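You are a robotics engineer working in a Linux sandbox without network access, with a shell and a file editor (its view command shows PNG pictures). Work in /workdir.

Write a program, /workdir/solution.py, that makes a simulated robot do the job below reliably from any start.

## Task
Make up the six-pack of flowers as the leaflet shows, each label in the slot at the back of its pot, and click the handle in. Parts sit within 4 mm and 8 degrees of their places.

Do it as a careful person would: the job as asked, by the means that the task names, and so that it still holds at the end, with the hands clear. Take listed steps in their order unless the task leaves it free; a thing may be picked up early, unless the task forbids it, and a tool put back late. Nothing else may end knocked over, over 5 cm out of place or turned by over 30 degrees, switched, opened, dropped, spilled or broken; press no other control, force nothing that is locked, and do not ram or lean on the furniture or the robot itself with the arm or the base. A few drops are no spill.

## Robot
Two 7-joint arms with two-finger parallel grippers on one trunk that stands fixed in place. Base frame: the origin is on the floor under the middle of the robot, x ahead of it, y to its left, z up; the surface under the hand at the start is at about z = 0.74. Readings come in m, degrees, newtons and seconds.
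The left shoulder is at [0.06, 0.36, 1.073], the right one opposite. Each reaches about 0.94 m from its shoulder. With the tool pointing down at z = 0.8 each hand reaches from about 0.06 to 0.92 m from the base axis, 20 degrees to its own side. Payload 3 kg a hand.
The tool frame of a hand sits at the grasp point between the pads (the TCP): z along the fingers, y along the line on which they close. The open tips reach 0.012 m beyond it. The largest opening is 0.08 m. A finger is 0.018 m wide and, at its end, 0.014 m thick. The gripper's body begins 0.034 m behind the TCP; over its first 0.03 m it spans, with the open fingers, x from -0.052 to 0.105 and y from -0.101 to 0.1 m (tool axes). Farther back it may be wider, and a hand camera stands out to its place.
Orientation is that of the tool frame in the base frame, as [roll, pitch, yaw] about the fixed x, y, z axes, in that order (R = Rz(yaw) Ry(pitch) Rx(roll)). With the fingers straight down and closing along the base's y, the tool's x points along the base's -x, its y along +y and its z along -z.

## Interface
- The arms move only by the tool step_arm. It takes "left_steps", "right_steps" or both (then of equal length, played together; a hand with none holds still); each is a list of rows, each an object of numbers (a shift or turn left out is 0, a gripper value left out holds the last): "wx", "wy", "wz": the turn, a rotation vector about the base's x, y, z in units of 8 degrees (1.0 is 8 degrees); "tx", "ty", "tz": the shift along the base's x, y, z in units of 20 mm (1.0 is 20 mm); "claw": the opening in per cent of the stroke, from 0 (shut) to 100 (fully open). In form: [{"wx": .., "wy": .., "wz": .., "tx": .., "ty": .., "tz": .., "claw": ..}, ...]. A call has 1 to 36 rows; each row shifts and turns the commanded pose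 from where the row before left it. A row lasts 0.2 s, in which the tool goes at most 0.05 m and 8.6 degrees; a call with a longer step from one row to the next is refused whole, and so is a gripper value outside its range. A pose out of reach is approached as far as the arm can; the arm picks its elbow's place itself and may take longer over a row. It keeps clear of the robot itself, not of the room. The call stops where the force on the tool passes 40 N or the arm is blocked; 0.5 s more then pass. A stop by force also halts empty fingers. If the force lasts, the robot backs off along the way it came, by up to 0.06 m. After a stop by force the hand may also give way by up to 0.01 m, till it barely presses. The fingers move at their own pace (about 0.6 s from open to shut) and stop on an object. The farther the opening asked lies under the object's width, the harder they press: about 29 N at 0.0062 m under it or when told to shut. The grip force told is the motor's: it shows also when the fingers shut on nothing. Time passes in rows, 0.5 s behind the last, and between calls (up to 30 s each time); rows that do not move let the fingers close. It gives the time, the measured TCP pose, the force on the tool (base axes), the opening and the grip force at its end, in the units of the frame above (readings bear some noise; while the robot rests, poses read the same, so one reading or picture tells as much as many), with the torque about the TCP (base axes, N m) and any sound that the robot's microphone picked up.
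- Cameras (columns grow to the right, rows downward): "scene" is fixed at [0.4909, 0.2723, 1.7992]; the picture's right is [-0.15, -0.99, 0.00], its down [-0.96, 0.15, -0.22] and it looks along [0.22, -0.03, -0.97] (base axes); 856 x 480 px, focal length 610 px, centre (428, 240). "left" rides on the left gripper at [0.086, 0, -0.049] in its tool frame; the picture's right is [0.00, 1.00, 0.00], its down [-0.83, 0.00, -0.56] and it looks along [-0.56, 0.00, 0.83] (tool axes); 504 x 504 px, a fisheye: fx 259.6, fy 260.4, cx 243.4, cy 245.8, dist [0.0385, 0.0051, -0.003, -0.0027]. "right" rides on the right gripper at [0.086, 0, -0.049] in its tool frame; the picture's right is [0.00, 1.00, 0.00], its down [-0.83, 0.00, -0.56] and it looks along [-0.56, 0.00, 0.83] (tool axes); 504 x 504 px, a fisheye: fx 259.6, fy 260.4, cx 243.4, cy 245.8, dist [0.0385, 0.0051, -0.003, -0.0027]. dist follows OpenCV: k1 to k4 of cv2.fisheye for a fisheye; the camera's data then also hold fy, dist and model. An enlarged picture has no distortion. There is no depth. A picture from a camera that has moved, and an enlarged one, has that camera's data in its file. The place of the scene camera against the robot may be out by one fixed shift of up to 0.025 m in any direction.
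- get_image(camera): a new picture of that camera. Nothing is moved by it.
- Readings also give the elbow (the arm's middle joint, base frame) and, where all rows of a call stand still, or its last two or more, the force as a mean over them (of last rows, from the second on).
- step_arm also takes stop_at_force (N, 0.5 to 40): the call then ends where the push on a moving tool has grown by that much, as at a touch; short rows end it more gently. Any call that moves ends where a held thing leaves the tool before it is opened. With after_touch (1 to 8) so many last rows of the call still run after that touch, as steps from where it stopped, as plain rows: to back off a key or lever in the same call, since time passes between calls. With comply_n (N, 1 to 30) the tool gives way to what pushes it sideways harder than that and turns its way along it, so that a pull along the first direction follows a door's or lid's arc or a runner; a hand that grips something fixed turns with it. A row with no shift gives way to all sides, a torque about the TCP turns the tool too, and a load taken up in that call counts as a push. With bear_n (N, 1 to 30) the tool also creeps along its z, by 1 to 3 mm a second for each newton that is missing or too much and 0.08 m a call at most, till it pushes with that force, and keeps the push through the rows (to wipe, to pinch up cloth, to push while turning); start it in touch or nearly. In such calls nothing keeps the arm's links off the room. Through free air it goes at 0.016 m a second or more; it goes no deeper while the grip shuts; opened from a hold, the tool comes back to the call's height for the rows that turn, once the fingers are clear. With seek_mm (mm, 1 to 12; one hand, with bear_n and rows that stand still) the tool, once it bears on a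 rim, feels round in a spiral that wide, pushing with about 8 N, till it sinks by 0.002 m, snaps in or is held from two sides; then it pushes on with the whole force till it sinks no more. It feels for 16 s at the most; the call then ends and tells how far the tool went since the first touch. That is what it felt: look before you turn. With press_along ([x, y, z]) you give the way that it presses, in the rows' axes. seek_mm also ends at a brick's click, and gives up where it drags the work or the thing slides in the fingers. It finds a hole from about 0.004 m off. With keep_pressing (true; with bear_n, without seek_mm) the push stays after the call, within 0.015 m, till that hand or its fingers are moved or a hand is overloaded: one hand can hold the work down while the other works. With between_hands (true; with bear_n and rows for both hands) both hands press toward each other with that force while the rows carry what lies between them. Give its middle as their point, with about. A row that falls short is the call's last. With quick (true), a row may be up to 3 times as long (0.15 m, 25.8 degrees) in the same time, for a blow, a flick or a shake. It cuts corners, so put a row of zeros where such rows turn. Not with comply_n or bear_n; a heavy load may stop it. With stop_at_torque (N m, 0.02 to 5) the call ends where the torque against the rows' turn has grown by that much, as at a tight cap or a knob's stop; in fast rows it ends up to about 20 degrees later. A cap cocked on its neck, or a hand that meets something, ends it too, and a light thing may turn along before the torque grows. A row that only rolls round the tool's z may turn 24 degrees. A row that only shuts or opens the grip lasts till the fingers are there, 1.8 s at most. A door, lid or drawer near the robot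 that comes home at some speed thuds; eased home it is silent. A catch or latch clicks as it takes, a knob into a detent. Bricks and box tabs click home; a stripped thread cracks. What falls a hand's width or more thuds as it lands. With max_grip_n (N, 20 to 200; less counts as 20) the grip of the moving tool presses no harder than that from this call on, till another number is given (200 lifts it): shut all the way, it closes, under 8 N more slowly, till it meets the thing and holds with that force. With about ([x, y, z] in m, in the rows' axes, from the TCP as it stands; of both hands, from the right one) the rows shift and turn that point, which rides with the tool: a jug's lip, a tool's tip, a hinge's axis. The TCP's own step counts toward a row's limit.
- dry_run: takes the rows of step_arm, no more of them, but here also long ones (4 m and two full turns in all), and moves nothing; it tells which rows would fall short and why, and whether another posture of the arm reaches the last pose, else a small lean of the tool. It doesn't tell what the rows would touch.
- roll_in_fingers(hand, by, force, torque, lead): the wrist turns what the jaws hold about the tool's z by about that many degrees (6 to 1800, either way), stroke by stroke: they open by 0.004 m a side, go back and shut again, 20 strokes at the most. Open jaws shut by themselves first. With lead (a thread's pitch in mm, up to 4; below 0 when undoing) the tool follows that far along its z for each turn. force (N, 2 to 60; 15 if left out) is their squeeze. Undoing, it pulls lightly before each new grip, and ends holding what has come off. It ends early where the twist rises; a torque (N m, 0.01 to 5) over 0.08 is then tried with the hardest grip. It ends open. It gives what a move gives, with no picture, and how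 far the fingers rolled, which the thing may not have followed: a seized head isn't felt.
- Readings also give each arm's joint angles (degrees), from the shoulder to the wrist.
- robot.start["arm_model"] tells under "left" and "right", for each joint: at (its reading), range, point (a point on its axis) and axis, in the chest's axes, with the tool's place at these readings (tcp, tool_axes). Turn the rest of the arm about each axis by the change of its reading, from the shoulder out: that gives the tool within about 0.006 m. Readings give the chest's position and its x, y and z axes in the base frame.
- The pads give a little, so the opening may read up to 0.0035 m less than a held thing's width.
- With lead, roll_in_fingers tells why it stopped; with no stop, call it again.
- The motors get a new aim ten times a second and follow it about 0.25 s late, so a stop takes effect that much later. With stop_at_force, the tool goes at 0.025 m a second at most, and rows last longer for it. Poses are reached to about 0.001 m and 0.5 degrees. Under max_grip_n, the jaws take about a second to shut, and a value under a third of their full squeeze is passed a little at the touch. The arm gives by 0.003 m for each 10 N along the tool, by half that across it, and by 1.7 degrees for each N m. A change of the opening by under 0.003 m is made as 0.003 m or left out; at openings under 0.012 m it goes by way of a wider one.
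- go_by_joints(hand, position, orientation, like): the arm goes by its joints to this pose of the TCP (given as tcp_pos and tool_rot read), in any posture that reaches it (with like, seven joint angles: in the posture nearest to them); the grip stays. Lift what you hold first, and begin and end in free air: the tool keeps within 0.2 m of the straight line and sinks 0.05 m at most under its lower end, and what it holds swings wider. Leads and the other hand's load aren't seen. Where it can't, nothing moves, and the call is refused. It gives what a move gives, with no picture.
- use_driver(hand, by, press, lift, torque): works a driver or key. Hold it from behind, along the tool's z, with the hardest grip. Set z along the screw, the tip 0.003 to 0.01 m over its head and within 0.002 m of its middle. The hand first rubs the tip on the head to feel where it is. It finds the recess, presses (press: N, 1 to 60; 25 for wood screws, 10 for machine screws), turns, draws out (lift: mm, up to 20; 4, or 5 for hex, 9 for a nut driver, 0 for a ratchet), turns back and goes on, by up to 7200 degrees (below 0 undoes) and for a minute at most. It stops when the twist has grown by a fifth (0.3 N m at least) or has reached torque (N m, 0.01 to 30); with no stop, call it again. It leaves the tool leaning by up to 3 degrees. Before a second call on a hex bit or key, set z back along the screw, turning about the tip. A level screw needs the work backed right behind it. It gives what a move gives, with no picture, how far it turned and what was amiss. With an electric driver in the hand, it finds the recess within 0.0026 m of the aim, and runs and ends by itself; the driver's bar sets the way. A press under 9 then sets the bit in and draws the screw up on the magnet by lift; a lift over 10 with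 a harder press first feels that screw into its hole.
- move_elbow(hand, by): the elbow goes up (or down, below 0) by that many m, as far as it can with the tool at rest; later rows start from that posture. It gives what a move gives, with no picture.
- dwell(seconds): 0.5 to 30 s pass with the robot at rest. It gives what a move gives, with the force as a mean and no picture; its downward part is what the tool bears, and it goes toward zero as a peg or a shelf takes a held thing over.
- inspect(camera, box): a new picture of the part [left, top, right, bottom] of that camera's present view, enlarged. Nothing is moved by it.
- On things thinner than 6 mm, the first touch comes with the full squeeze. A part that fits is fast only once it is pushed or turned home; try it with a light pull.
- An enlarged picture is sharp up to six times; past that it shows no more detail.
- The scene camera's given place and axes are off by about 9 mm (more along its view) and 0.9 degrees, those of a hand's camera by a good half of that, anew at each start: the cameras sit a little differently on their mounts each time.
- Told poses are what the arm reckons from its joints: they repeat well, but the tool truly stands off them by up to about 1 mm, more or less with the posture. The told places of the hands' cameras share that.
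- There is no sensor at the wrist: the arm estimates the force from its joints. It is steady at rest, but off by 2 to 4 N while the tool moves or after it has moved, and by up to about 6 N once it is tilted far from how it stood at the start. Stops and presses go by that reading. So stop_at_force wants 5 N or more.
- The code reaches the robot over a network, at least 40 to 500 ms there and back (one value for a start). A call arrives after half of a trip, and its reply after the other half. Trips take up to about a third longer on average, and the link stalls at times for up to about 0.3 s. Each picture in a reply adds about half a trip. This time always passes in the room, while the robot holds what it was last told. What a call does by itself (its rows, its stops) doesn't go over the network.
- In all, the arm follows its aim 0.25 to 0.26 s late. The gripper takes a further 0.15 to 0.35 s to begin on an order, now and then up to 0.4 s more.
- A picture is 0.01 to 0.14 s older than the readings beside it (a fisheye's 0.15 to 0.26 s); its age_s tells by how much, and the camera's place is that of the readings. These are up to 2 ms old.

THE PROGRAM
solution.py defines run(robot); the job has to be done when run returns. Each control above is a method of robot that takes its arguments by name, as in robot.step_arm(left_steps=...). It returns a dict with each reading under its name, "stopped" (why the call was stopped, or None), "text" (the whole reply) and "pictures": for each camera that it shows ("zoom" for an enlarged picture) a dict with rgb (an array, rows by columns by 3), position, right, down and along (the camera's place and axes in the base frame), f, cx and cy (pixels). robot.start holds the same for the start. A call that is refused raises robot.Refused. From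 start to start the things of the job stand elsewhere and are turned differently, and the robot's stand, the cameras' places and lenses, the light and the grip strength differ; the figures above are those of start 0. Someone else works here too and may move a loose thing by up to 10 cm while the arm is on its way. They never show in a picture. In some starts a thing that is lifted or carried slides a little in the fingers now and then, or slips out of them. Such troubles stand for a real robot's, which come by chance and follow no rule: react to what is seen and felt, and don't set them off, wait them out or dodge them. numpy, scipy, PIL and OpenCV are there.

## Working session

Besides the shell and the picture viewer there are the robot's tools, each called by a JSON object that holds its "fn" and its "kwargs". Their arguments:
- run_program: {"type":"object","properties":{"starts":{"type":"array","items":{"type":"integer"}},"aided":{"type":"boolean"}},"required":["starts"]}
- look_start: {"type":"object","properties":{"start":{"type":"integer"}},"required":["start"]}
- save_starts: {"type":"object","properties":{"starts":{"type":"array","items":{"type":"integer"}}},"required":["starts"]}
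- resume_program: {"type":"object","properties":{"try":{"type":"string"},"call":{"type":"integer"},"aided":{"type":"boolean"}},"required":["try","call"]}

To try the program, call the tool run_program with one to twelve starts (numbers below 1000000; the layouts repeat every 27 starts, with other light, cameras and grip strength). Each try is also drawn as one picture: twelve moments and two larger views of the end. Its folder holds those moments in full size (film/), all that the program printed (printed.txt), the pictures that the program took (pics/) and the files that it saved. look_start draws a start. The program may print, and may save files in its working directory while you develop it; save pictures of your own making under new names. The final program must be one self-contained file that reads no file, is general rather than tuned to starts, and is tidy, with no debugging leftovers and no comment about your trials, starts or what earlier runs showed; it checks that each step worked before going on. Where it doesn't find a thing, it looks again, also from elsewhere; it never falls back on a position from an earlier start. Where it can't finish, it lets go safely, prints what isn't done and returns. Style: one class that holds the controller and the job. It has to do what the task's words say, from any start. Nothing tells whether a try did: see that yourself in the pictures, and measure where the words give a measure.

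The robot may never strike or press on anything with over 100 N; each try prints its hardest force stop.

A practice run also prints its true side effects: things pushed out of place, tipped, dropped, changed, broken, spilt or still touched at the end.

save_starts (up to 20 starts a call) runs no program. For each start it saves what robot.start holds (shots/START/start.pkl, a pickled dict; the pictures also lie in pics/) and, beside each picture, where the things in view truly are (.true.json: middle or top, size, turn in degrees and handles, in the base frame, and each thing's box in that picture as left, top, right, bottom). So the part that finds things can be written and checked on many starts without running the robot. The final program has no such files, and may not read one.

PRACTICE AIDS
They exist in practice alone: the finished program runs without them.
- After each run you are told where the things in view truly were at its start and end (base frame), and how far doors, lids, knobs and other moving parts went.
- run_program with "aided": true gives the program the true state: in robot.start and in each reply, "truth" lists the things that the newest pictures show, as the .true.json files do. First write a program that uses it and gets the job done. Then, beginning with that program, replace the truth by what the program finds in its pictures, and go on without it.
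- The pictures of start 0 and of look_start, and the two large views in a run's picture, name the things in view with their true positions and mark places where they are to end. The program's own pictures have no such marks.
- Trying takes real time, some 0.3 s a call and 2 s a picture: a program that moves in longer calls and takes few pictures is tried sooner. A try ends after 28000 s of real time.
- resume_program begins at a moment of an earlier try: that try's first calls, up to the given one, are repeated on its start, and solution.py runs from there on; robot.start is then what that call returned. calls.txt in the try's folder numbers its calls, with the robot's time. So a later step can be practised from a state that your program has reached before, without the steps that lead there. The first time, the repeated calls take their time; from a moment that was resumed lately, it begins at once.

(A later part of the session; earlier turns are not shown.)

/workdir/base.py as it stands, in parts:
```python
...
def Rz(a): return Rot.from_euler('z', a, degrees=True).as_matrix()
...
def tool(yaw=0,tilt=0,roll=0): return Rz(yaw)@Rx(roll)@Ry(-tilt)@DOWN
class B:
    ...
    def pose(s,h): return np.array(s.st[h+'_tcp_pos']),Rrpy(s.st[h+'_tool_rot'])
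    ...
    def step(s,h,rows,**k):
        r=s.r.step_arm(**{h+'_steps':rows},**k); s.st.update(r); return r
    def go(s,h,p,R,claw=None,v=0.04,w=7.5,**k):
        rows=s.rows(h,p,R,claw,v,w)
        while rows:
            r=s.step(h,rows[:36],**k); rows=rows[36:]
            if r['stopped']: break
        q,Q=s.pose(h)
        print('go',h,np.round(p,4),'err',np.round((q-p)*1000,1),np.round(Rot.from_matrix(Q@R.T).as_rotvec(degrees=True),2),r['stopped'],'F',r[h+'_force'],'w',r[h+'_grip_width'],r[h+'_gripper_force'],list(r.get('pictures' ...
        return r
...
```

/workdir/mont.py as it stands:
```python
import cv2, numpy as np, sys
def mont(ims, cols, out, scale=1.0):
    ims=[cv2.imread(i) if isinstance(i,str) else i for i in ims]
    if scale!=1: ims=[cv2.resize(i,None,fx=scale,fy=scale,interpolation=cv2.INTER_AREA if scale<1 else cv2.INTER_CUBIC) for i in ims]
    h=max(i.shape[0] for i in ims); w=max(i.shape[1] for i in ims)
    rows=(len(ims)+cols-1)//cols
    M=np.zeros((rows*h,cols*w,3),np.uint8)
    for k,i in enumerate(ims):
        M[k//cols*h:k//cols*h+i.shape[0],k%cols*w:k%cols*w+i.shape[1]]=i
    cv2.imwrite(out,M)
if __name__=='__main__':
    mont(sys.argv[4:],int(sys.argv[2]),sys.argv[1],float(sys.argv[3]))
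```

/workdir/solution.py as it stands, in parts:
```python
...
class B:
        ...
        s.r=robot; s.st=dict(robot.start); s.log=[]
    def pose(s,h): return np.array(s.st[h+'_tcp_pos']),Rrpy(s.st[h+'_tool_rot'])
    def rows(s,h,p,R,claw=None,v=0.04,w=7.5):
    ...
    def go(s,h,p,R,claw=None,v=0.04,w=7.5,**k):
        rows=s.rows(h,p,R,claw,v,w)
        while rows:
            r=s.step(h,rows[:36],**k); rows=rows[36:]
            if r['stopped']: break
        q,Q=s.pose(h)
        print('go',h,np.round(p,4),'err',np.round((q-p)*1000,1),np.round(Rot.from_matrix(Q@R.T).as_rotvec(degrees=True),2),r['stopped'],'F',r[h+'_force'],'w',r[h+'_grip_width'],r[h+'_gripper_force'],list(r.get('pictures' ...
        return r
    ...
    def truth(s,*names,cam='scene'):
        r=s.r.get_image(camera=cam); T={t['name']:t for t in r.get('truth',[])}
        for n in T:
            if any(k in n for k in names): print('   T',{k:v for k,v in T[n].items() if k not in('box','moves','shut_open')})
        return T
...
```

```bash
cd /workdir; R=runs/005_start0; grep -E "^go|leaves" $R/printed.txt | cut -c1-110 | tail -n +8| head -22; python3 mont.py v/a.png 4 0.9 $R/{g1,g2,g3,p0,p820,p810,p800,p785,q1,q2,q3}.png
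```

```text
go right [ 0.748 -0.205  0.84 ] err [ 0.7 -0.1 -1.2] [ 0.05  0.36 -0.1 ] None F [0.7, -0.5, -2.1] w 0.08 0.0 [
   T {'name': 'yellow flower leaves', 'centre': [0.746, -0.202, 0.822], 'axis': [-0.8, 0.6, 0.0], 'pivot': [0.
go right [ 0.748 -0.205  0.83 ] err [-0.2  0.2  0.9] [ 0.01 -0.14  0.4 ] None F [0.7, -0.1, -1.2] w 0.08 0.1 [
   T {'name': 'yellow flower leaves', 'centre': [0.746, -0.202, 0.822], 'axis': [-0.8, 0.6, 0.0], 'pivot': [0.
go right [ 0.748 -0.205  0.82 ] err [ 0.1  0.4 -0.6] [ 0.01 -0.14 -0.1 ] None F [2.1, 1.4, -1.3] w 0.08 0.1 []
   T {'name': 'yellow flower leaves', 'centre': [0.746, -0.202, 0.822], 'axis': [-0.8, 0.6, 0.0], 'pivot': [0.
go right [ 0.748 -0.205  0.815] err [ 0.2 -0.3  0.8] [ 0.01 -0.14 -0.1 ] None F [1.6, -0.5, 2.2] w 0.08 0.0 []
   T {'name': 'yellow flower leaves', 'centre': [0.746, -0.202, 0.822], 'axis': [-0.8, 0.6, 0.0], 'pivot': [0.
go right [ 0.748 -0.205  0.81 ] err [ 0.2  0.  -1.1] [ 0.11  0.43 -0.1 ] None F [1.9, -1.2, 0.4] w 0.08 0.0 []
   T {'name': 'yellow flower leaves', 'centre': [0.746, -0.202, 0.822], 'axis': [-0.8, 0.6, 0.0], 'pivot': [0.
go right [ 0.748 -0.205  0.805] err [-0.4 -0.5  1.1] [ 0.01 -0.14 -0.1 ] None F [1.6, -1.7, 1.8] w 0.08 0.0 []
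   T {'name': 'yellow flower leaves', 'centre': [0.746, -0.202, 0.822], 'axis': [-0.8, 0.6, 0.0], 'pivot': [0.
go right [ 0.748 -0.205  0.8  ] err [ 0.  -0.9  6.1] [ 0.02 -0.28 -0.1 ] stopped in row 1 (right hand): the fo
   T {'name': 'yellow flower leaves', 'centre': [0.746, -0.202, 0.822], 'axis': [-0.8, 0.6, 0.0], 'pivot': [0.
go right [ 0.748 -0.205  0.795] err [-0.1 -0.9 11.1] [-0.11 -0.43  0.1 ] stopped in row 2 (right hand): the fo
   T {'name': 'yellow flower leaves', 'centre': [0.746, -0.202, 0.822], 'axis': [-0.8, 0.6, 0.0], 'pivot': [0.
go right [ 0.748 -0.205  0.79 ] err [ 0.4 -0.4 16. ] [-0.01  0.14  0.1 ] stopped in row 2 (right hand): the fo
   T {'name': 'yellow flower leaves', 'centre': [0.747, -0.202, 0.822], 'axis': [-0.8, 0.6, 0.0], 'pivot': [0.
go right [ 0.748 -0.205  0.785] err [-0.1 -0.8 21. ] [-0.01  0.14  0.1 ] stopped in row 2 (right hand): the fo
   T {'name': 'yellow flower leaves', 'centre': [0.747, -0.202, 0.822], 'axis': [-0.8, 0.6, 0.0], 'pivot': [0.
go right [ 0.748 -0.205  0.83 ] err [-0.3  0.4 -0.5] [-0.01  0.14  0.1 ] None F [0.7, 0.7, -0.2] w 0.0513 17.7
   T {'name': 'yellow flower leaves', 'centre': [0.746, -0.201, 0.845], 'axis': [-0.8, 0.6, 0.0], 'pivot': [0.
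```

View /workdir/v/a.png

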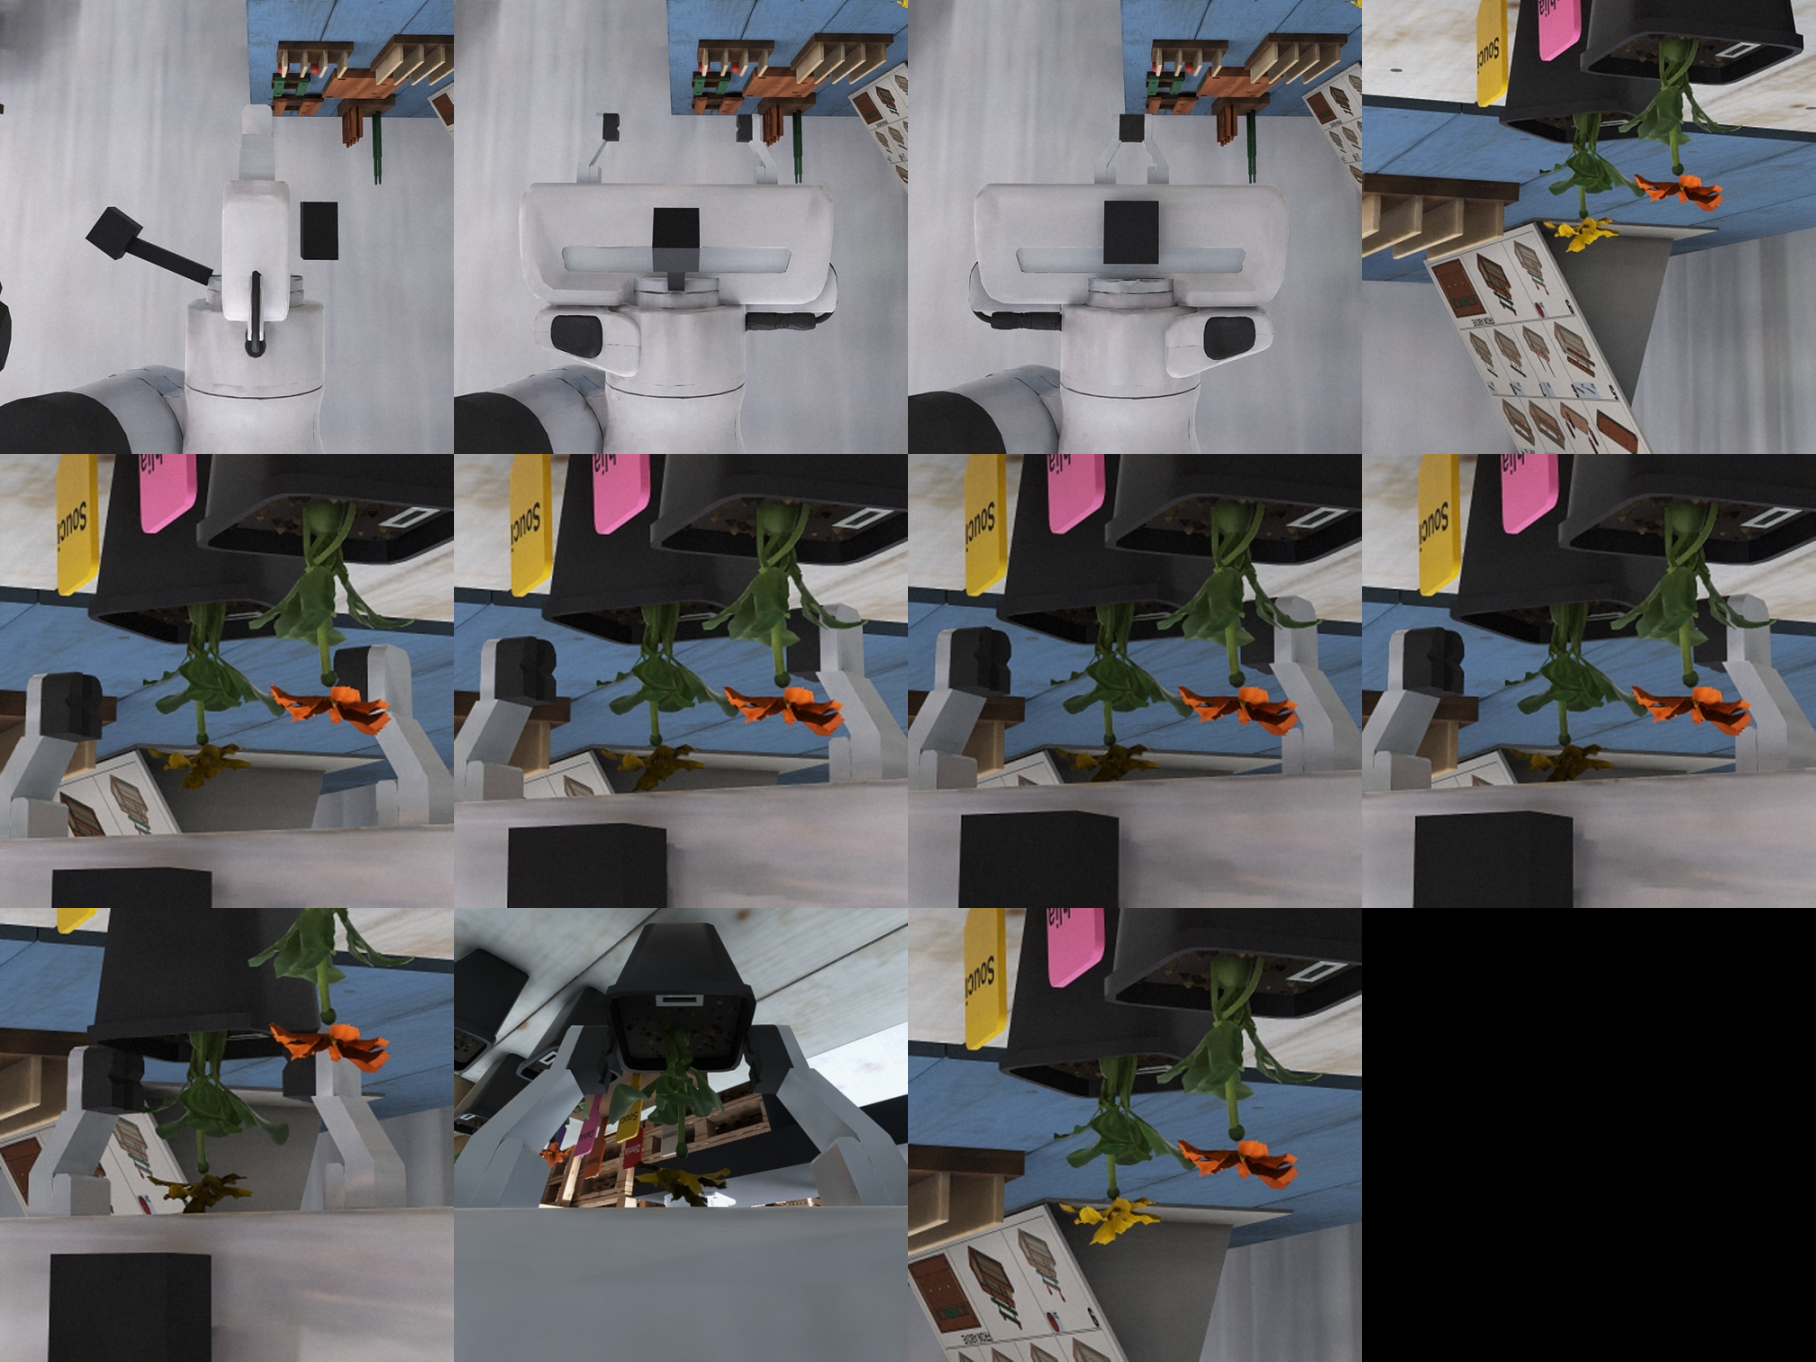

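```bash
cd /workdir; cat > meas.py <<'E'
import numpy as np, cv2, pickle
from base import *
from mont import mont
def load(run): return {p['name']:p for p in pickle.load(open(f'runs/{run}/log.pkl','rb'))}
def proj(p,P):
    d=np.asarray(P)-p['position']; z=d@p['along']
    return np.stack([d@p['right']/z*p['f']+p['cx'],d@p['down']/z*p.get('fy',p['f'])+p['cy']],-1)
def rect(p,O,ex,ey,xr,yr,ppm=5,grid=10,gamma=1):
    xs=np.arange(xr[0],xr[1],1/ppm); ys=np.arange(yr[1],yr[0],-1/ppm)
    X,Y=np.meshgrid(xs,ys); P=np.array(O)+(X[...,None]*np.array(ex)+Y[...,None]*np.array(ey))/1000
    uv=proj(p,P).astype('f')-0.5
    im=cv2.remap(p['rgb'][...,::-1].copy(),uv[...,0],uv[...,1],cv2.INTER_CUBIC)
    im=((im/255)**gamma*255).astype('u1')
    if grid:
        o=im.copy()
        for x in range(int(np.ceil(xr[0]/grid))*grid,int(xr[1]),grid):
            u=int(round((x-xr[0])*ppm)); cv2.line(o,(u,0),(u,9999),(255,255,0)); cv2.putText(im,str(x),(u+1,10),0,.33,(0,0,255)); cv2.putText(o,str(x),(u+1,10),0,.33,(0,0,255))
        for y in range(int(np.ceil(yr[0]/grid))*grid,int(yr[1]),grid):
            v=int(round((yr[1]-y)*ppm)); cv2.line(o,(0,v),(9999,v),(255,255,0)); cv2.putText(im,str(y),(0,v-1),0,.33,(0,0,255)); cv2.putText(o,str(y),(0,v-1),0,.33,(0,0,255))
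        im=cv2.addWeighted(im,.7,o,.3,0)
    return im
E
python3 - <<'E'
from meas import *
L=load('005_start0')
print({k:v for k,v in L['g1'].items() if k!='rgb'})
a=rect(L['g1'],[0.55,-0.12+0.04,0.95],[1,0,0],[0,0,1],(-110,70),(-20,150),4)
b=rect(L['g2'],[0.55,-0.12,0.95],[1,0,0],[0,0,1],(-115,115),(-20,150),4)
mont([a,b],2,'v/a.png')
E
```

```text
{'position': array([0.5501, 0.3439, 0.9934]), 'right': array([ 1.0e+00,  6.0e-04, -1.6e-03]), 'down': array([ 0.0017, -0.1844,  0.9829]), 'along': array([ 2.000e-04, -9.829e-01, -1.844e-01]), 'f': 786.9, 'cx': 291.3, 'cy': 72.0, 'age_s': 0.239, 'name': 'g1', 'cam': 'left', 'tp': array([0.5506, 0.2497, 1.0196]), 'tR': array([[ 1.22981807e-03,  9.99998477e-01, -1.23843393e-03],
       [ 7.04633137e-01, -1.74532837e-03, -7.09569656e-01],
       [-7.09570737e-01, -1.66533454e-16, -7.04634210e-01]])}
```

View /workdir/v/a.png

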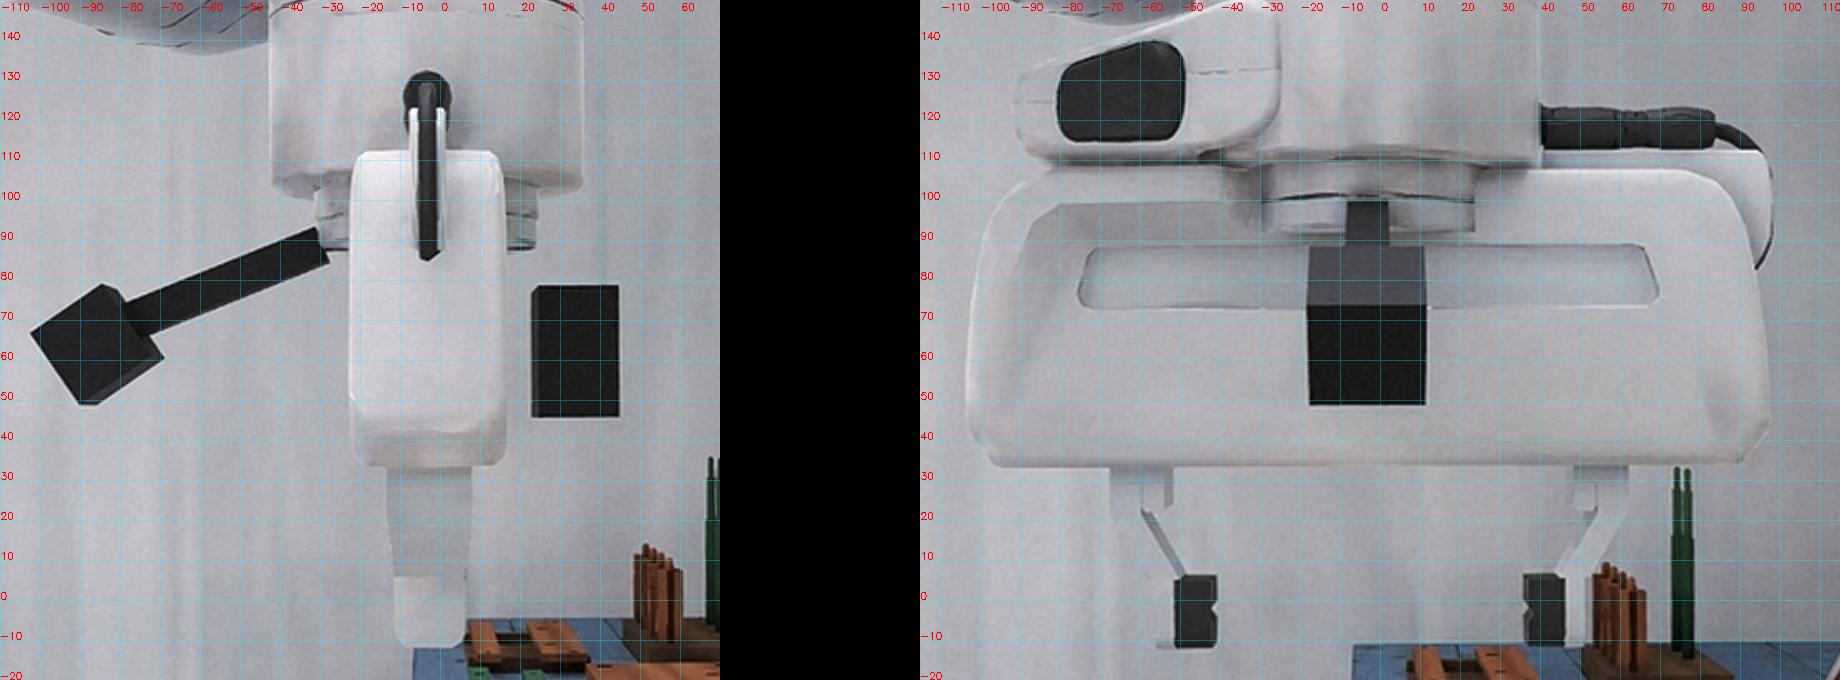

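```bash
cd /workdir; cat >> base.py <<'E'
SH={'left':np.array([0.06,0.36,1.073]),'right':np.array([0.06,-0.36,1.073])}
def stretch(h,p,R):
    z=R[:,2]; d=SH[h]-(np.array(p)-0.2074*z); a=d@z; r=np.linalg.norm(d-a*z)
    return np.hypot(a,r-0.088)
E
cat > ex.py <<'E'
def run(robot):
    b=B(robot)
    m=robot.start['arm_model']['right']; P=np.array(m['point'])
    print(np.linalg.norm(P[6]-m['tcp']),np.linalg.norm(P[5]-P[6]),np.linalg.norm(P[2]-P[1]),np.linalg.norm(P[3]-P[2]),np.linalg.norm(P[4]-P[3]))
    b.go('right',[0.70,-0.3,0.95],tool(90,0))
    r=b.go('right',[0.70,-0.3,0.95],tool(170,0)); print(r['right_joint angles'])
    F=np.diag([-1.,-1,1])
    r=b.go('right',[0.70,-0.3,0.95],tool(0,35)@F); print(r['right_joint angles'])
    r=b.go('right',[0.80,-0.3,0.79],tool(0,35)@F); print(r['right_joint angles'])
    r=robot.dry_run(right_steps=[{'tx':0.25}]*36); print(r['text'][:1500], list(r))
    for x in np.arange(0.90,0.97,0.005):
        r=b.go('right',[x,-0.3,0.79],tool(0,35)@F); print('   ',r['right_joint angles'],round(stretch('right',[x,-0.3,0.79],tool(0,35)@F),4),round(stretch('right',*b.pose('right')),4),r['clock'])
    r=b.go('right',[0.80,-0.3,0.9],tool(0,35)@F)
    p,R=b.pose('right')
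    for d in [0.0003]*6+[-0.0003]*6+[0.001,0.001,-0.001,-0.001,0,0,0.003,-0.003]:
        r=b.step('right',[{'tx':d/0.02}]); print(d,np.round((b.pose('right')[0]-p)*1000,1),r['right_tool_rot'],r['right_force'])
E
cat base.py ex.py > solution.py
```

```text
(no output)
```

{"fn": "run_program", "kwargs": {"starts": [0]}}

```text
start 0: the program ran to its end; ended at 39 s after 40 calls; force stops 0; side effects: none; picture: runs/006_start0/film.png
truly, at the start (base frame, m): plant carrier middle [0.752, 0.229, 0.758], turned -102.0 degrees; pot deck middle [0.644, 0.507, 0.758], turned -98.0 degrees; red flower middle [0.888, -0.053, 0.768], turned -82.0 degrees; red label middle [0.623, -0.035, 0.78], turned -89.0 degrees; yellow flower middle [0.748, -0.205, 0.768], turned -131.0 degrees; yellow label middle [0.674, -0.089, 0.78], turned -89.0 degrees; purple flower middle [0.734, 0.041, 0.768], turned -96.0 degrees; purple label middle [0.672, 0.021, 0.78], turned -89.0 degrees; white flower middle [0.811, -0.073, 0.768], turned -88.0 degrees; white label middle [0.626, -0.09, 0.78], turned -89.0 degrees; orange flower middle [0.738, -0.099, 0.768], turned -90.0 degrees; orange label middle [0.624, 0.02, 0.78], turned -89.0 degrees; pink flower middle [0.837, 0.029, 0.768], turned -100.0 degrees; pink label middle [0.673, -0.034, 0.78], turned -89.0 degrees; carrier handle middle [0.825, 0.535, 0.819], turned -78.0 degrees; yellow flower leaves middle [0.746, -0.202, 0.822], turned to 0.0 degrees (shut 0.0, open 75.0)
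truly, at the end (base frame, m): plant carrier middle [0.752, 0.229, 0.758], turned -102.0 degrees; pot deck middle [0.644, 0.507, 0.758], turned -98.0 degrees; red flower middle [0.888, -0.053, 0.768], turned -82.0 degrees; red label middle [0.623, -0.035, 0.78], turned -89.0 degrees; yellow flower middle [0.738, -0.196, 0.768], turned -133.0 degrees; yellow label middle [0.674, -0.089, 0.78], turned -89.0 degrees; purple flower middle [0.734, 0.041, 0.768], turned -96.0 degrees; purple label middle [0.672, 0.021, 0.78], turned -89.0 degrees; white flower middle [0.811, -0.073, 0.768], turned -88.0 degrees; white label middle [0.626, -0.09, 0.78], turned -89.0 degrees; orange flower middle [0.738, -0.099, 0.768], turned -90.0 degrees; orange label middle [0.624, 0.02, 0.78], turned -89.0 degrees; pink flower middle [0.837, 0.029, 0.768], turned -100.0 degrees; pink label middle [0.673, -0.034, 0.78], turned -89.0 degrees; carrier handle middle [0.825, 0.535, 0.819], turned -78.0 degrees; yellow flower leaves middle [0.736, -0.193, 0.822], turned to 0.0 degrees (shut 0.0, open 75.0)
truly, parts that move: yellow flower leaves turns from 0 (shut) to 75 (open) degrees: 0 at the start, 0 to 0 on the way, 0 at the end
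 err [0.8 0.4 0.7] [-0.33 -0.1   0.37] None F [2.1, 0.5, 2.2] w 0.08 0.1 []
    [-5.1, 78.5, 17.0, 46.9, -34.5, 22.7, -159.1] 0.7054 0.7059 16.2
go right [ 0.94 -0.3   0.79] err [-1.2 -0.2 -1.3] [ 0.25 -0.1  -0.13] None F [0.8, -0.4, 2.7] w 0.08 0.0 []
    [-4.8, 80.5, 17.6, 43.6, -33.7, 23.9, -159.9] 0.7102 0.7092 17.0
go right [ 0.945 -0.3    0.79 ] err [0.3 0.  0.4] [-0.33 -0.   -0.13] None F [2.8, 0.4, 2.2] w 0.08 0.0 []
    [-3.4, 84.3, 18.3, 36.1, -32.4, 27.4, -162.6] 0.7151 0.7153 17.8
go right [ 0.95 -0.3   0.79] err [-1.4 -0.1 -0.1] [ 0.25 -0.1   0.07] None F [4.1, -0.6, 1.3] w 0.08 0.1 []
    [-0.1, 91.4, 16.5, 22.5, -24.6, 32.3, -168.9] 0.72 0.7185 18.9
go right [ 0.955 -0.3    0.79 ] err [-6.3 -0.5  0.2] [ 0.25 -0.2   0.07] None F [3.9, -0.4, 1.4] w 0.08 0.1 []
    [-0.2, 91.4, 16.6, 22.5, -24.7, 32.3, -168.9] 0.7248 0.7183 19.6
go right [ 0.96 -0.3   0.79] err [-11.4  -0.5   0.1] [ 0.25 -0.2   0.07] None F [4.1, -0.6, 1.4] w 0.08 0.1 []
    [-0.2, 91.4, 16.6, 22.5, -24.7, 32.3, -168.9] 0.7297 0.7183 20.4
go right [ 0.965 -0.3    0.79 ] err [-16.2   0.    0. ] [ 0.25 -0.2   0.07] None F [0.7, 1.0, 1.9] w 0.08 0.0 []
    [-0.3, 90.8, 16.3, 23.6, -24.7, 31.8, -168.6] 0.7345 0.7185 21.2
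go right [ 0.8 -0.3  0.9] err [-0.7 -1.1 -0.2] [ 0.08 -0.4  -0.14] None F [1.9, -0.9, 1.4] w 0.08 0.0 []
0.0003 [0.3 0.3 0.7] [-179.9, -35.3, -0.2] [2.4, 0.4, -0.2]
0.0003 [0.3 0.3 0.7] [-179.9, -35.3, -0.2] [2.5, 0.5, -0.2]
0.0003 [1.3 0.1 0.5] [-179.9, -35.3, -0.2] [2.1, 1.1, 0.5]
0.0003 [1.3 0.  0.5] [-179.9, -35.3, -0.2] [2.1, 1.0, 0.6]
0.0003 [1.3 0.1 0.6] [-179.9, -35.3, -0.2] [2.0, 1.1, 0.6]
0.0003 [1.3 0.1 0.6] [-179.9, -35.3, -0.2] [2.2, 1.1, 0.4]
-0.0003 [1.3 0.1 0.5] [-179.9, -35.3, -0.2] [2.1, 1.1, 0.6]
-0.0003 [1.3 0.1 0.6] [-179.9, -35.3, -0.2] [2.2, 1.1, 0.5]
-0.0003 [1.3 0.1 0.5] [-179.9, -35.3, -0.2] [2.0, 1.0, 0.5]
-0.0003 [1.3 0.1 0.5] [-179.9, -35.3, -0.2] [2.2, 1.0, 0.5]
-0.0003 [0.4 0.1 0.6] [-179.9, -35.3, -0.2] [1.9, 0.4, 2.1]
-0.0003 [0.4 0.1 0.6] [-179.9, -35.3, -0.2] [1.9, 0.4, 2.2]
0.001 [1.4 0.1 0.5] [-179.9, -35.3, -0.2] [2.4, 1.8, 2.3]
0.001 [2.4 1.  0.5] [-179.9, -35.3, -0.2] [1.0, 0.0, 2.5]
-0.001 [1.  0.  0.6] [-179.9, -35.3, -0.2] [1.8, 1.6, 0.5]
-0.001 [0.3 0.3 0.6] [-179.9, -35.3, -0.2] [3.8, -1.1, 2.9]
0 [0.2 0.3 0.6] [-179.9, -35.3, -0.2] [3.7, -1.0, 2.8]
0 [0.2 0.3 0.6] [-179.9, -35.3, -0.2] [3.7, -1.0, 2.8]
0.003 [3.  0.2 0.6] [-179.9, -35.3, -0.2] [1.2, -0.4, 1.1]
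-0.003 [0.5 0.5 0.5] [-179.9, -35.3, -0.2] [1.8, -0.7, 2.9]
```

```bash
cd /workdir; cut -c1-170 runs/006_start0/printed.txt | head -40
```

```text
0.1 0.1385353384519632 0.3159703941827462 0.0825021817893321 0.39277274599951567
go right [ 0.7  -0.3   0.95] err [ 1.  -0.4 -1.2] [ 0.1 -0.1  0.2] None F [-0.1, 0.2, -2.6] w 0.08 0.0 []
go right [ 0.7  -0.3   0.95] err [-0.2 -0.6  0.7] [ 0.06 -0.21 -0.1 ] None F [-0.1, 2.2, -0.6] w 0.08 0.1 []
[-14.9, 25.1, 22.3, 104.6, -11.7, 52.3, -157.1]
go right [ 0.7  -0.3   0.95] err [-0.5 -0.1  0.2] [-0.08  0.1  -0.16] None F [2.6, 1.7, 1.5] w 0.08 0.0 []
[-2.3, 18.3, 2.4, 126.0, -43.8, 1.1, -136.6]
go right [ 0.8  -0.3   0.79] err [-0.1 -0.2  0.4] [ 0.   0.3 -0.2] None F [3.9, 0.2, 1.1] w 0.08 0.1 []
[2.9, 51.2, -4.1, 96.4, -46.2, -3.3, -131.6]
right hand would fall short: row 31, 32, 33, 34, 35, 36 (row 31: the arm is stretched; short by 0.006 m and 0.0 degrees; no clear posture reaches the last pose from here)
go right [ 0.9  -0.3   0.79] err [-0.2 -0.1 -0.1] [ 0.16 -0.1   0.31] None F [3.4, -0.8, -0.3] w 0.08 0.0 []
    [-6.3, 67.9, 12.5, 66.4, -38.2, 13.5, -150.7] 0.6715 0.6712 10.7
go right [ 0.905 -0.3    0.79 ] err [0.1 0.6 0. ] [-0.33 -0.1  -0.13] None F [2.9, 0.7, 0.5] w 0.08 0.1 []
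    [-5.6, 69.0, 12.3, 64.1, -37.9, 14.8, -150.6] 0.6763 0.6764 11.5
go right [ 0.91 -0.3   0.79] err [ 0.4 -0.7 -0.3] [ 0.25 -0.1  -0.13] None F [0.6, -0.4, 3.1] w 0.08 0.0 []
    [-6.1, 70.5, 13.5, 61.7, -37.2, 15.7, -152.2] 0.6812 0.6814 12.2
go right [ 0.915 -0.3    0.79 ] err [-0.7  0.9 -0.2] [ 0.16 -0.1  -0.19] None F [2.9, -1.2, 1.7] w 0.08 0.1 []
    [-5.9, 71.5, 14.0, 59.7, -36.8, 16.7, -153.0] 0.686 0.6853 13.0
go right [ 0.92 -0.3   0.79] err [ 0.2 -1.4  0.1] [-0.33 -0.    0.37] None F [2.6, 1.1, 0.5] w 0.08 0.0 []
    [-6.0, 73.2, 14.9, 56.8, -36.4, 18.4, -155.1] 0.6909 0.6909 13.8
go right [ 0.925 -0.3    0.79 ] err [0.  0.8 0.6] [ 0.25  0.4  -0.13] None F [2.1, 0.5, 2.1] w 0.08 0.0 []
    [-5.8, 74.8, 15.9, 53.7, -35.4, 20.2, -156.1] 0.6957 0.6961 14.6
go right [ 0.93 -0.3   0.79] err [ 0.2  0.1 -0.3] [ 0.16 -0.1  -0.09] None F [2.7, -0.1, 1.5] w 0.08 0.0 []
    [-5.5, 76.5, 16.2, 50.7, -35.1, 20.8, -157.0] 0.7005 0.7007 15.5
go right [ 0.935 -0.3    0.79 ] err [0.8 0.4 0.7] [-0.33 -0.1   0.37] None F [2.1, 0.5, 2.2] w 0.08 0.1 []
    [-5.1, 78.5, 17.0, 46.9, -34.5, 22.7, -159.1] 0.7054 0.7059 16.2
go right [ 0.94 -0.3   0.79] err [-1.2 -0.2 -1.3] [ 0.25 -0.1  -0.13] None F [0.8, -0.4, 2.7] w 0.08 0.0 []
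    [-4.8, 80.5, 17.6, 43.6, -33.7, 23.9, -159.9] 0.7102 0.7092 17.0
go right [ 0.945 -0.3    0.79 ] err [0.3 0.  0.4] [-0.33 -0.   -0.13] None F [2.8, 0.4, 2.2] w 0.08 0.0 []
    [-3.4, 84.3, 18.3, 36.1, -32.4, 27.4, -162.6] 0.7151 0.7153 17.8
go right [ 0.95 -0.3   0.79] err [-1.4 -0.1 -0.1] [ 0.25 -0.1   0.07] None F [4.1, -0.6, 1.3] w 0.08 0.1 []
    [-0.1, 91.4, 16.5, 22.5, -24.6, 32.3, -168.9] 0.72 0.7185 18.9
go right [ 0.955 -0.3    0.79 ] err [-6.3 -0.5  0.2] [ 0.25 -0.2   0.07] None F [3.9, -0.4, 1.4] w 0.08 0.1 []
    [-0.2, 91.4, 16.6, 22.5, -24.7, 32.3, -168.9] 0.7248 0.7183 19.6
go right [ 0.96 -0.3   0.79] err [-11.4  -0.5   0.1] [ 0.25 -0.2   0.07] None F [4.1, -0.6, 1.4] w 0.08 0.1 []
    [-0.2, 91.4, 16.6, 22.5, -24.7, 32.3, -168.9] 0.7297 0.7183 20.4
go right [ 0.965 -0.3    0.79 ] err [-16.2   0.    0. ] [ 0.25 -0.2   0.07] None F [0.7, 1.0, 1.9] w 0.08 0.0 []
    [-0.3, 90.8, 16.3, 23.6, -24.7, 31.8, -168.6] 0.7345 0.7185 21.2
go right [ 0.8 -0.3  0.9] err [-0.7 -1.1 -0.2] [ 0.08 -0.4  -0.14] None F [1.9, -0.9, 1.4] w 0.08 0.0 []
0.0003 [0.3 0.3 0.7] [-179.9, -35.3, -0.2] [2.4, 0.4, -0.2]
0.0003 [0.3 0.3 0.7] [-179.9, -35.3, -0.2] [2.5, 0.5, -0.2]
```

```bash
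cd /workdir; cat > truths.py <<'E'
import json,pickle,numpy as np
def truth(s):
    T={}
    for c in ['scene','left','right']:
        for t in json.load(open(f'shots/{s}/pics/000_{c}.true.json'))['things']: T.setdefault(t['name'],t)
    return T
E
python3 - <<'E'
from base import *
from truths import *
for s in range(27):
    T=truth(s); out=[]
    for c in 'purple orange yellow pink red white'.split():
        t=T[c+' flower']; yaw=t['yaw']+90; res=[]
        for h in ['left','right']:
            best=None;mn=9
            for mis in [0,5,10,15,20,25,30]:
              for tilt in range(25,60,5):
                for sg in (1,-1):
                    d=Rz(yaw+mis*sg)@[1,0,0]
                    p=np.r_[t['centre'][:2],0.797]-0.015*d
                    st=stretch(h,p,tool(yaw+mis*sg,tilt))
                    if st<0.716 and best is None: best=(tilt,mis)
                    mn=min(mn,st)
            res.append('%d/%d'%best if best and best[1]>0 else '%d'%best[0] if best else '-')
        out.append('%s L%-6s R%-6s'%(c[:2],*res))
    t=T['plant carrier']; yaw=t['yaw']+90
    o=[]
    for cy in (-0.068,0.068):
        p=np.r_[t['centre'][:2],0.84]+Rz(yaw)@[0.034+0.017,cy,0]
        o.append(round(stretch('left',p,tool()),3))
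    t=T['carrier handle']; p=np.r_[t['centre'][:2],0.888]
    print('%2d'%s,*out,*o,[round(stretch('left',p,tool(0,k)).item(),3) for k in (0,20)])
E
```

```text
 0 pu L25     R25     or L25     R25     ye L30     R25     pi L25     R25     re L-      R25     wh L25     R25     0.669 0.672 [0.697, 0.633]
 1 pu L25     R25     or L25     R25     ye L25     R25     pi L30     R55/30  re L-      R45     wh L25     R25     0.647 0.603 [0.758, 0.693]
 2 pu L25     R25     or L25     R25     ye L25     R25     pi L35     R35     re L55/5   R25     wh L-      R25     0.685 0.652 [0.735, 0.67]
 3 pu L25     R25     or L25     R25     ye L25     R25     pi L25     R45     re L25     R25     wh L-      R25     0.723 0.695 [0.72, 0.656]
 4 pu L25     R25     or L25     R25     ye L30     R25     pi L25     R25     re L40     R25     wh L-      R25     0.724 0.705 [0.694, 0.629]
 5 pu L25     R25     or L25     R25     ye L25     R25     pi L25     R-      re L-      R30     wh L-      R25     0.699 0.669 [0.764, 0.699]
 6 pu L25     R25     or L25     R25     ye L50/10  R25     pi L25     R25     re L30     R25     wh L-      R25     0.668 0.665 [0.698, 0.634]
 7 pu L25     R25     or L25     R25     ye L25     R25     pi L25     R25     re L30     R25     wh L-      R25     0.637 0.644 [0.676, 0.612]
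 8 pu L25     R25     or L25     R25     ye L35     R25     pi L30     R55     re L-      R30     wh L-      R25     0.689 0.652 [0.758, 0.692]
 9 pu L25     R25     or L25     R25     ye L25     R25     pi L25     R25     re L50     R25     wh L-      R25     0.703 0.693 [0.703, 0.639]
10 pu L25     R25     or L25     R25     ye L40     R25     pi L25     R25     re L50/5   R25     wh L-      R25     0.665 0.661 [0.694, 0.629]
11 pu L25     R25     or L25     R25     ye L25     R25     pi L25     R25     re L35/5   R25     wh L-      R25     0.735 0.687 [0.716, 0.652]
12 pu L25     R25     or L25     R25     ye L25     R25     pi L25     R25     re L35     R25     wh L-      R40     0.663 0.642 [0.708, 0.643]
13 pu L25     R25     or L25     R25     ye L25     R25     pi L25     R25     re L30     R25     wh L-      R25     0.679 0.634 [0.662, 0.597]
14 pu L25     R25     or L25     R25     ye L50     R25     pi L25     R25     re L-      R25     wh L-      R25     0.7 0.678 [0.743, 0.678]
15 pu L25     R25     or L25     R25     ye L50/10  R25     pi L25     R25     re L30     R25     wh L-      R25     0.636 0.627 [0.697, 0.633]
16 pu L25     R25     or L25     R25     ye L45     R25     pi L25     R50/5   re L40     R25     wh L50/25  R25     0.637 0.652 [0.671, 0.606]
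17 pu L25     R25     or L25     R25     ye L30     R25     pi L25     R30     re L-      R25     wh L-      R25     0.703 0.664 [0.707, 0.642]
18 pu L25     R25     or L25     R25     ye L25     R25     pi L25     R55     re L55/5   R25     wh L-      R25     0.671 0.623 [0.714, 0.65]
19 pu L25     R25     or L25     R25     ye L30     R25     pi L25     R25     re L25     R25     wh L-      R25     0.63 0.641 [0.709, 0.644]
20 pu L25     R25     or L25     R25     ye L35     R25     pi L25     R30     re L-      R25     wh L-      R25     0.684 0.64 [0.697, 0.634]
21 pu L25     R25     or L25     R25     ye L55     R25     pi L25     R35     re L-      R30     wh L-      R25     0.643 0.628 [0.693, 0.629]
22 pu L25     R25     or L25     R25     ye L30     R25     pi L25     R25     re L35     R25     wh L-      R25     0.669 0.668 [0.688, 0.624]
23 pu L25     R25     or L25     R25     ye L40     R25     pi L25     R25     re L-      R25     wh L-      R25     0.651 0.656 [0.693, 0.628]
24 pu L25     R25     or L25     R25     ye L25     R25     pi L25     R25     re L-      R30     wh L55/25  R25     0.67 0.651 [0.697, 0.633]
25 pu L25     R25     or L25     R25     ye L30     R25     pi L25     R50     re L35     R25     wh L-      R25     0.713 0.687 [0.769, 0.704]
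26 pu L25     R25     or L25     R25     ye L40     R25     pi L25     R25     re L50/10  R25     wh L-      R25     0.692 0.649 [0.656, 0.591]
```

```bash
cd /workdir; cat > core.py <<'E'
import numpy as np, cv2, pickle, time
from scipy.spatial.transform import Rotation
from scipy import ndimage

MM = 0.001
DOWN = np.diag([-1.0, 1.0, -1.0])
SIDE = {"left": 1, "right": -1}

def turn(axis, degrees):
    return Rotation.from_euler(axis, degrees, degrees=True).as_matrix()
def frame(position=(0, 0, 0), rotation=np.eye(3)):
    pose = np.eye(4); pose[:3, :3], pose[:3, 3] = rotation, position
    return pose
def flat(x, y, z, yaw=0.0):
    return frame((x, y, z), turn("z", yaw))
def nudge(six):
    return frame(six[:3], Rotation.from_rotvec(six[3:]).as_matrix())
def carry(pose, points):
    return np.asarray(points, float) @ pose[:3, :3].T + pose[:3, 3]
def shifted(pose, by):
    return frame(by) @ pose
def heading(pose):
    return np.degrees(np.arctan2(pose[1, 0], pose[0, 0]))
def wrap(a, period=360.0):
    return (a + period / 2) % period - period / 2
def rotvec(R):
    return Rotation.from_matrix(R).as_rotvec(degrees=True)
def hand_axes(spin=0.0, lean=0.0, toward=0.0):
    """Fingers down, spun about the vertical, then leant so that they point out toward a heading."""
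    return turn("z", toward) @ turn("y", -lean) @ turn("z", spin - toward) @ DOWN
inv = np.linalg.inv

class Base:
    def __init__(self, robot):
        self.robot = robot
        self.now = dict(robot.start)
        self.aim = {h: self.tool(h) for h in SIDE}
        self.fix = {h: np.eye(4) for h in SIDE}
        self.mount = {h: inv(self.tool(h)) @ self.camera_pose(robot.start["pictures"][h]) for h in SIDE}
        self.lens = {h: robot.start["pictures"][h] for h in SIDE}
        self.log = []
    @staticmethod
    def camera_pose(p):
        return frame(p["position"], Rotation.from_matrix(np.column_stack([p["right"], p["down"], p["along"]])).as_matrix())
    def tool(self, hand):
        return frame(self.now[hand + "_tcp_pos"], turn("xyz", self.now[hand + "_tool_rot"]))
    def split(self, hand, R):
        z = R[:, 2]; axis = np.cross([0, 0, -1.0], z)
        swing = axis / max(np.linalg.norm(axis), 1e-9) * np.arccos(np.clip(-z[2], -1, 1))
        spin = heading(Rotation.from_rotvec(-swing).as_matrix() @ R @ DOWN)
        middle = -70 * SIDE[hand]
        return swing, middle + wrap(spin - middle)
    def between(self, hand, a, b, t):
        (s0, y0), (s1, y1) = self.split(hand, a[:3, :3]), self.split(hand, b[:3, :3])
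        R = Rotation.from_rotvec(s0 + t * (s1 - s0)).as_matrix() @ turn("z", y0 + t * (y1 - y0)) @ DOWN
        return frame(a[:3, 3] + t * (b[:3, 3] - a[:3, 3]), R)
    def play(self, hand, rows, **options):
        reply = self.robot.step_arm(**{hand + "_steps": rows}, **options)
        self.now.update(reply)
        return reply
    def move(self, hand, *goals, pace=0.04, spin=7.5, claw=None, **options):
        path = [self.aim[hand]]
        for goal in goals:
            a = path[-1]
            (s0, y0), (s1, y1) = self.split(hand, a[:3, :3]), self.split(hand, goal[:3, :3])
            angle = abs(y1 - y0) + np.degrees(np.linalg.norm(s1 - s0))
            n = max(1, int(np.ceil(max(np.linalg.norm(goal[:3, 3] - a[:3, 3]) / pace, angle / spin))))
            path += [self.between(hand, a, goal, k / n) for k in range(1, n + 1)]
        rows = [dict(zip(("tx", "ty", "tz", "wx", "wy", "wz"), np.r_[(b[:3, 3] - a[:3, 3]) / 0.02, rotvec(b[:3, :3] @ a[:3, :3].T) / 8].tolist())) for a, b in zip(path, path[1:])]
        if claw is not None: rows[0]["claw"] = claw
        for k in range(0, len(rows), 36):
            reply = self.play(hand, rows[k:k + 36], **options)
            if reply["stopped"]: break
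        self.aim[hand] = goals[-1]
        miss = np.linalg.norm(self.tool(hand)[:3, 3] - goals[-1][:3, 3])
        if reply["stopped"] or miss > 0.003:
            self.aim[hand] = self.tool(hand)
            print('  short', hand, round(miss*1000,1), reply['stopped'], reply[hand+'_force'])
            return False
        return True
    def look(self, hand, points, name=None):
        lens = self.lens[hand]
        c = carry(inv(self.tool(hand) @ self.mount[hand] @ self.fix[hand]), points)
        uv = cv2.fisheye.distortPoints((c[:, :2] / c[:, 2:])[None], np.array([[lens["f"], 0, lens["cx"]], [0, lens["fy"], lens["cy"]], [0, 0, 1]]), np.array(lens["dist"], float))[0]
        size = lens["rgb"].shape[1::-1]
        box = np.r_[np.clip(uv.min(0), 0, np.subtract(size,20)), np.clip(uv.max(0), 20, size)]
        p = self.robot.inspect(camera=hand, box=box.tolist())["pictures"]["zoom"]
        view = dict(hand=hand, told=self.camera_pose(p), f=p["f"], fy=p.get('fy',p['f']), centre=np.array([p["cx"], p["cy"]]) - 0.5, rgb=p["rgb"], name=name, tool=self.tool(hand), mount=self.mount[hand], width=self.now[hand+'_grip_width'])
        self.log.append(view)
        if name: cv2.imwrite(name + '.png', p['rgb'][..., ::-1])
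        return view
    def ring(self, centre, r):
        a = np.radians(np.arange(0, 360, 30))
        return np.array(centre) + r * np.c_[np.cos(a), np.sin(a), 0 * a]
    def eye_at(self, hand, eye, R):
        return frame(np.array(eye) - R @ self.mount[hand][:3, 3], R)
    def save(self): pickle.dump(self.log, open('log.pkl', 'wb'))
    def truth(s,*names,cam='scene'):
        r=s.robot.get_image(camera=cam); T={t['name']:t for t in r.get('truth',[])}
        for n in T:
            if any(k in n for k in names): print('   T',*[v for k,v in T[n].items() if k not in('box','moves','shut_open','size')])
        return T
E
cat > ex.py <<'E'
def run(robot):
    b=Base(robot)
    print(np.round(b.mount['left'],4))
    C=np.array([0.752,0.229,0.776])
    def shot(h,eye,spin,lean,toward,P,r,name):
        b.move(h,b.eye_at(h,eye,hand_axes(spin,lean,toward)))
        b.look(h,b.ring(P,r),name)
    b.move('right',frame([0.55,-0.3,1.05],hand_axes()))
    shot('left',C+[-0.12,0,0.24],0,0,0,C,0.14,'c0')
    shot('left',C+[0,0.12,0.24],-90,0,0,C,0.14,'c1')
    shot('left',C+[0.05,0,0.26],-180,20,0,C,0.14,'c2')
    shot('left',C+[0.0,0,0.26],-90,-25,-90,C,0.14,'c3')
    for k,sg in enumerate((1,-1)):
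        S=C+turn('z',-12)@[0,0.117*sg,0]
        shot('left',S+[0,0.0,0.17],-90,-20,-90,S,0.02,'s%d'%k)
    shot('left',C+[-0.03,0.03,0.15],-45,0,0,C+turn('z',-12)@[0.06,-0.1,-0.02],0.035,'corner')
    D=np.array([0.644,0.507,0.76])
    b.move('left',frame([0.644,0.4,1.0],hand_axes(-90)))
    shot('left',D+[0,0.02,0.26],-90,-15,-90,D,0.13,'d0')
    shot('left',D+[-0.12,0,0.2],0,0,0,D,0.13,'d1')
    shot('left',D+[-0.2,0,0.12],0,10,0,D,0.13,'d2')
    H=np.array([0.825,0.535,0.82])
    shot('left',H+[-0.3,-0.05,0.12],12,25,12,H,0.14,'h0')
    b.look('left',b.ring(H+turn('z',12)@[0,0.117,-0.05],0.025),'h1')
    b.look('left',b.ring(H+turn('z',12)@[0,0.117,0.06],0.03),'h2')
    b.move('left',frame([0.7,0.5,1.02],hand_axes(0)))
    shot('left',H+[-0.05,0.0,0.27],0,0,0,H+[0,0,0.06],0.14,'h3')
    shot('left',H+[0.0,0.22,0.2],-78,10,-78,H+turn('z',12)@[0,0.117,0.0],0.05,'h4')
    b.move('left',frame([0.6,0.4,1.05],hand_axes(-60)))
    b.move('left',frame([0.6,0.3,1.05],hand_axes(0)))
    shot('left',[0.6,0.25,1.1],0,10,0,[1.02,0.15,0.85],0.25,'leaf0')
    shot('left',[0.65,0.5,1.1],-40,10,-40,[1.02,0.15,0.85],0.25,'leaf1')
    b.move('left',frame([0.5,0.5,1.05],hand_axes(0)))
    shot('right',C+[-0.15,-0.12,0.26],45,0,0,C,0.14,'r0')
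    shot('right',C+[-0.02,-0.17,0.26],100,0,0,C,0.14,'r1')
    shot('right',C+[0.05,-0.1,0.29],180,20,30,C,0.14,'r2')
    shot('right',[0.76,-0.08,1.15],180,30,0,[0.76,-0.08,0.79],0.25,'all')
    b.truth('leaves',cam='right')
    for k,(x,y) in enumerate([(0.748,-0.205),(0.738,-0.099),(0.837,0.029)]):
        shot('right',[x+0.005,y,0.98],180,30,0,[x,y,0.796],0.042,'p%d'%k)
        b.truth('leaves',cam='right')
    shot('right',[0.65,-0.035,1.0],180,30,0,[0.65,-0.035,0.79],0.1,'l0')
    b.save()
E
cat core.py ex.py > solution.py
```

```text
(no output)
```

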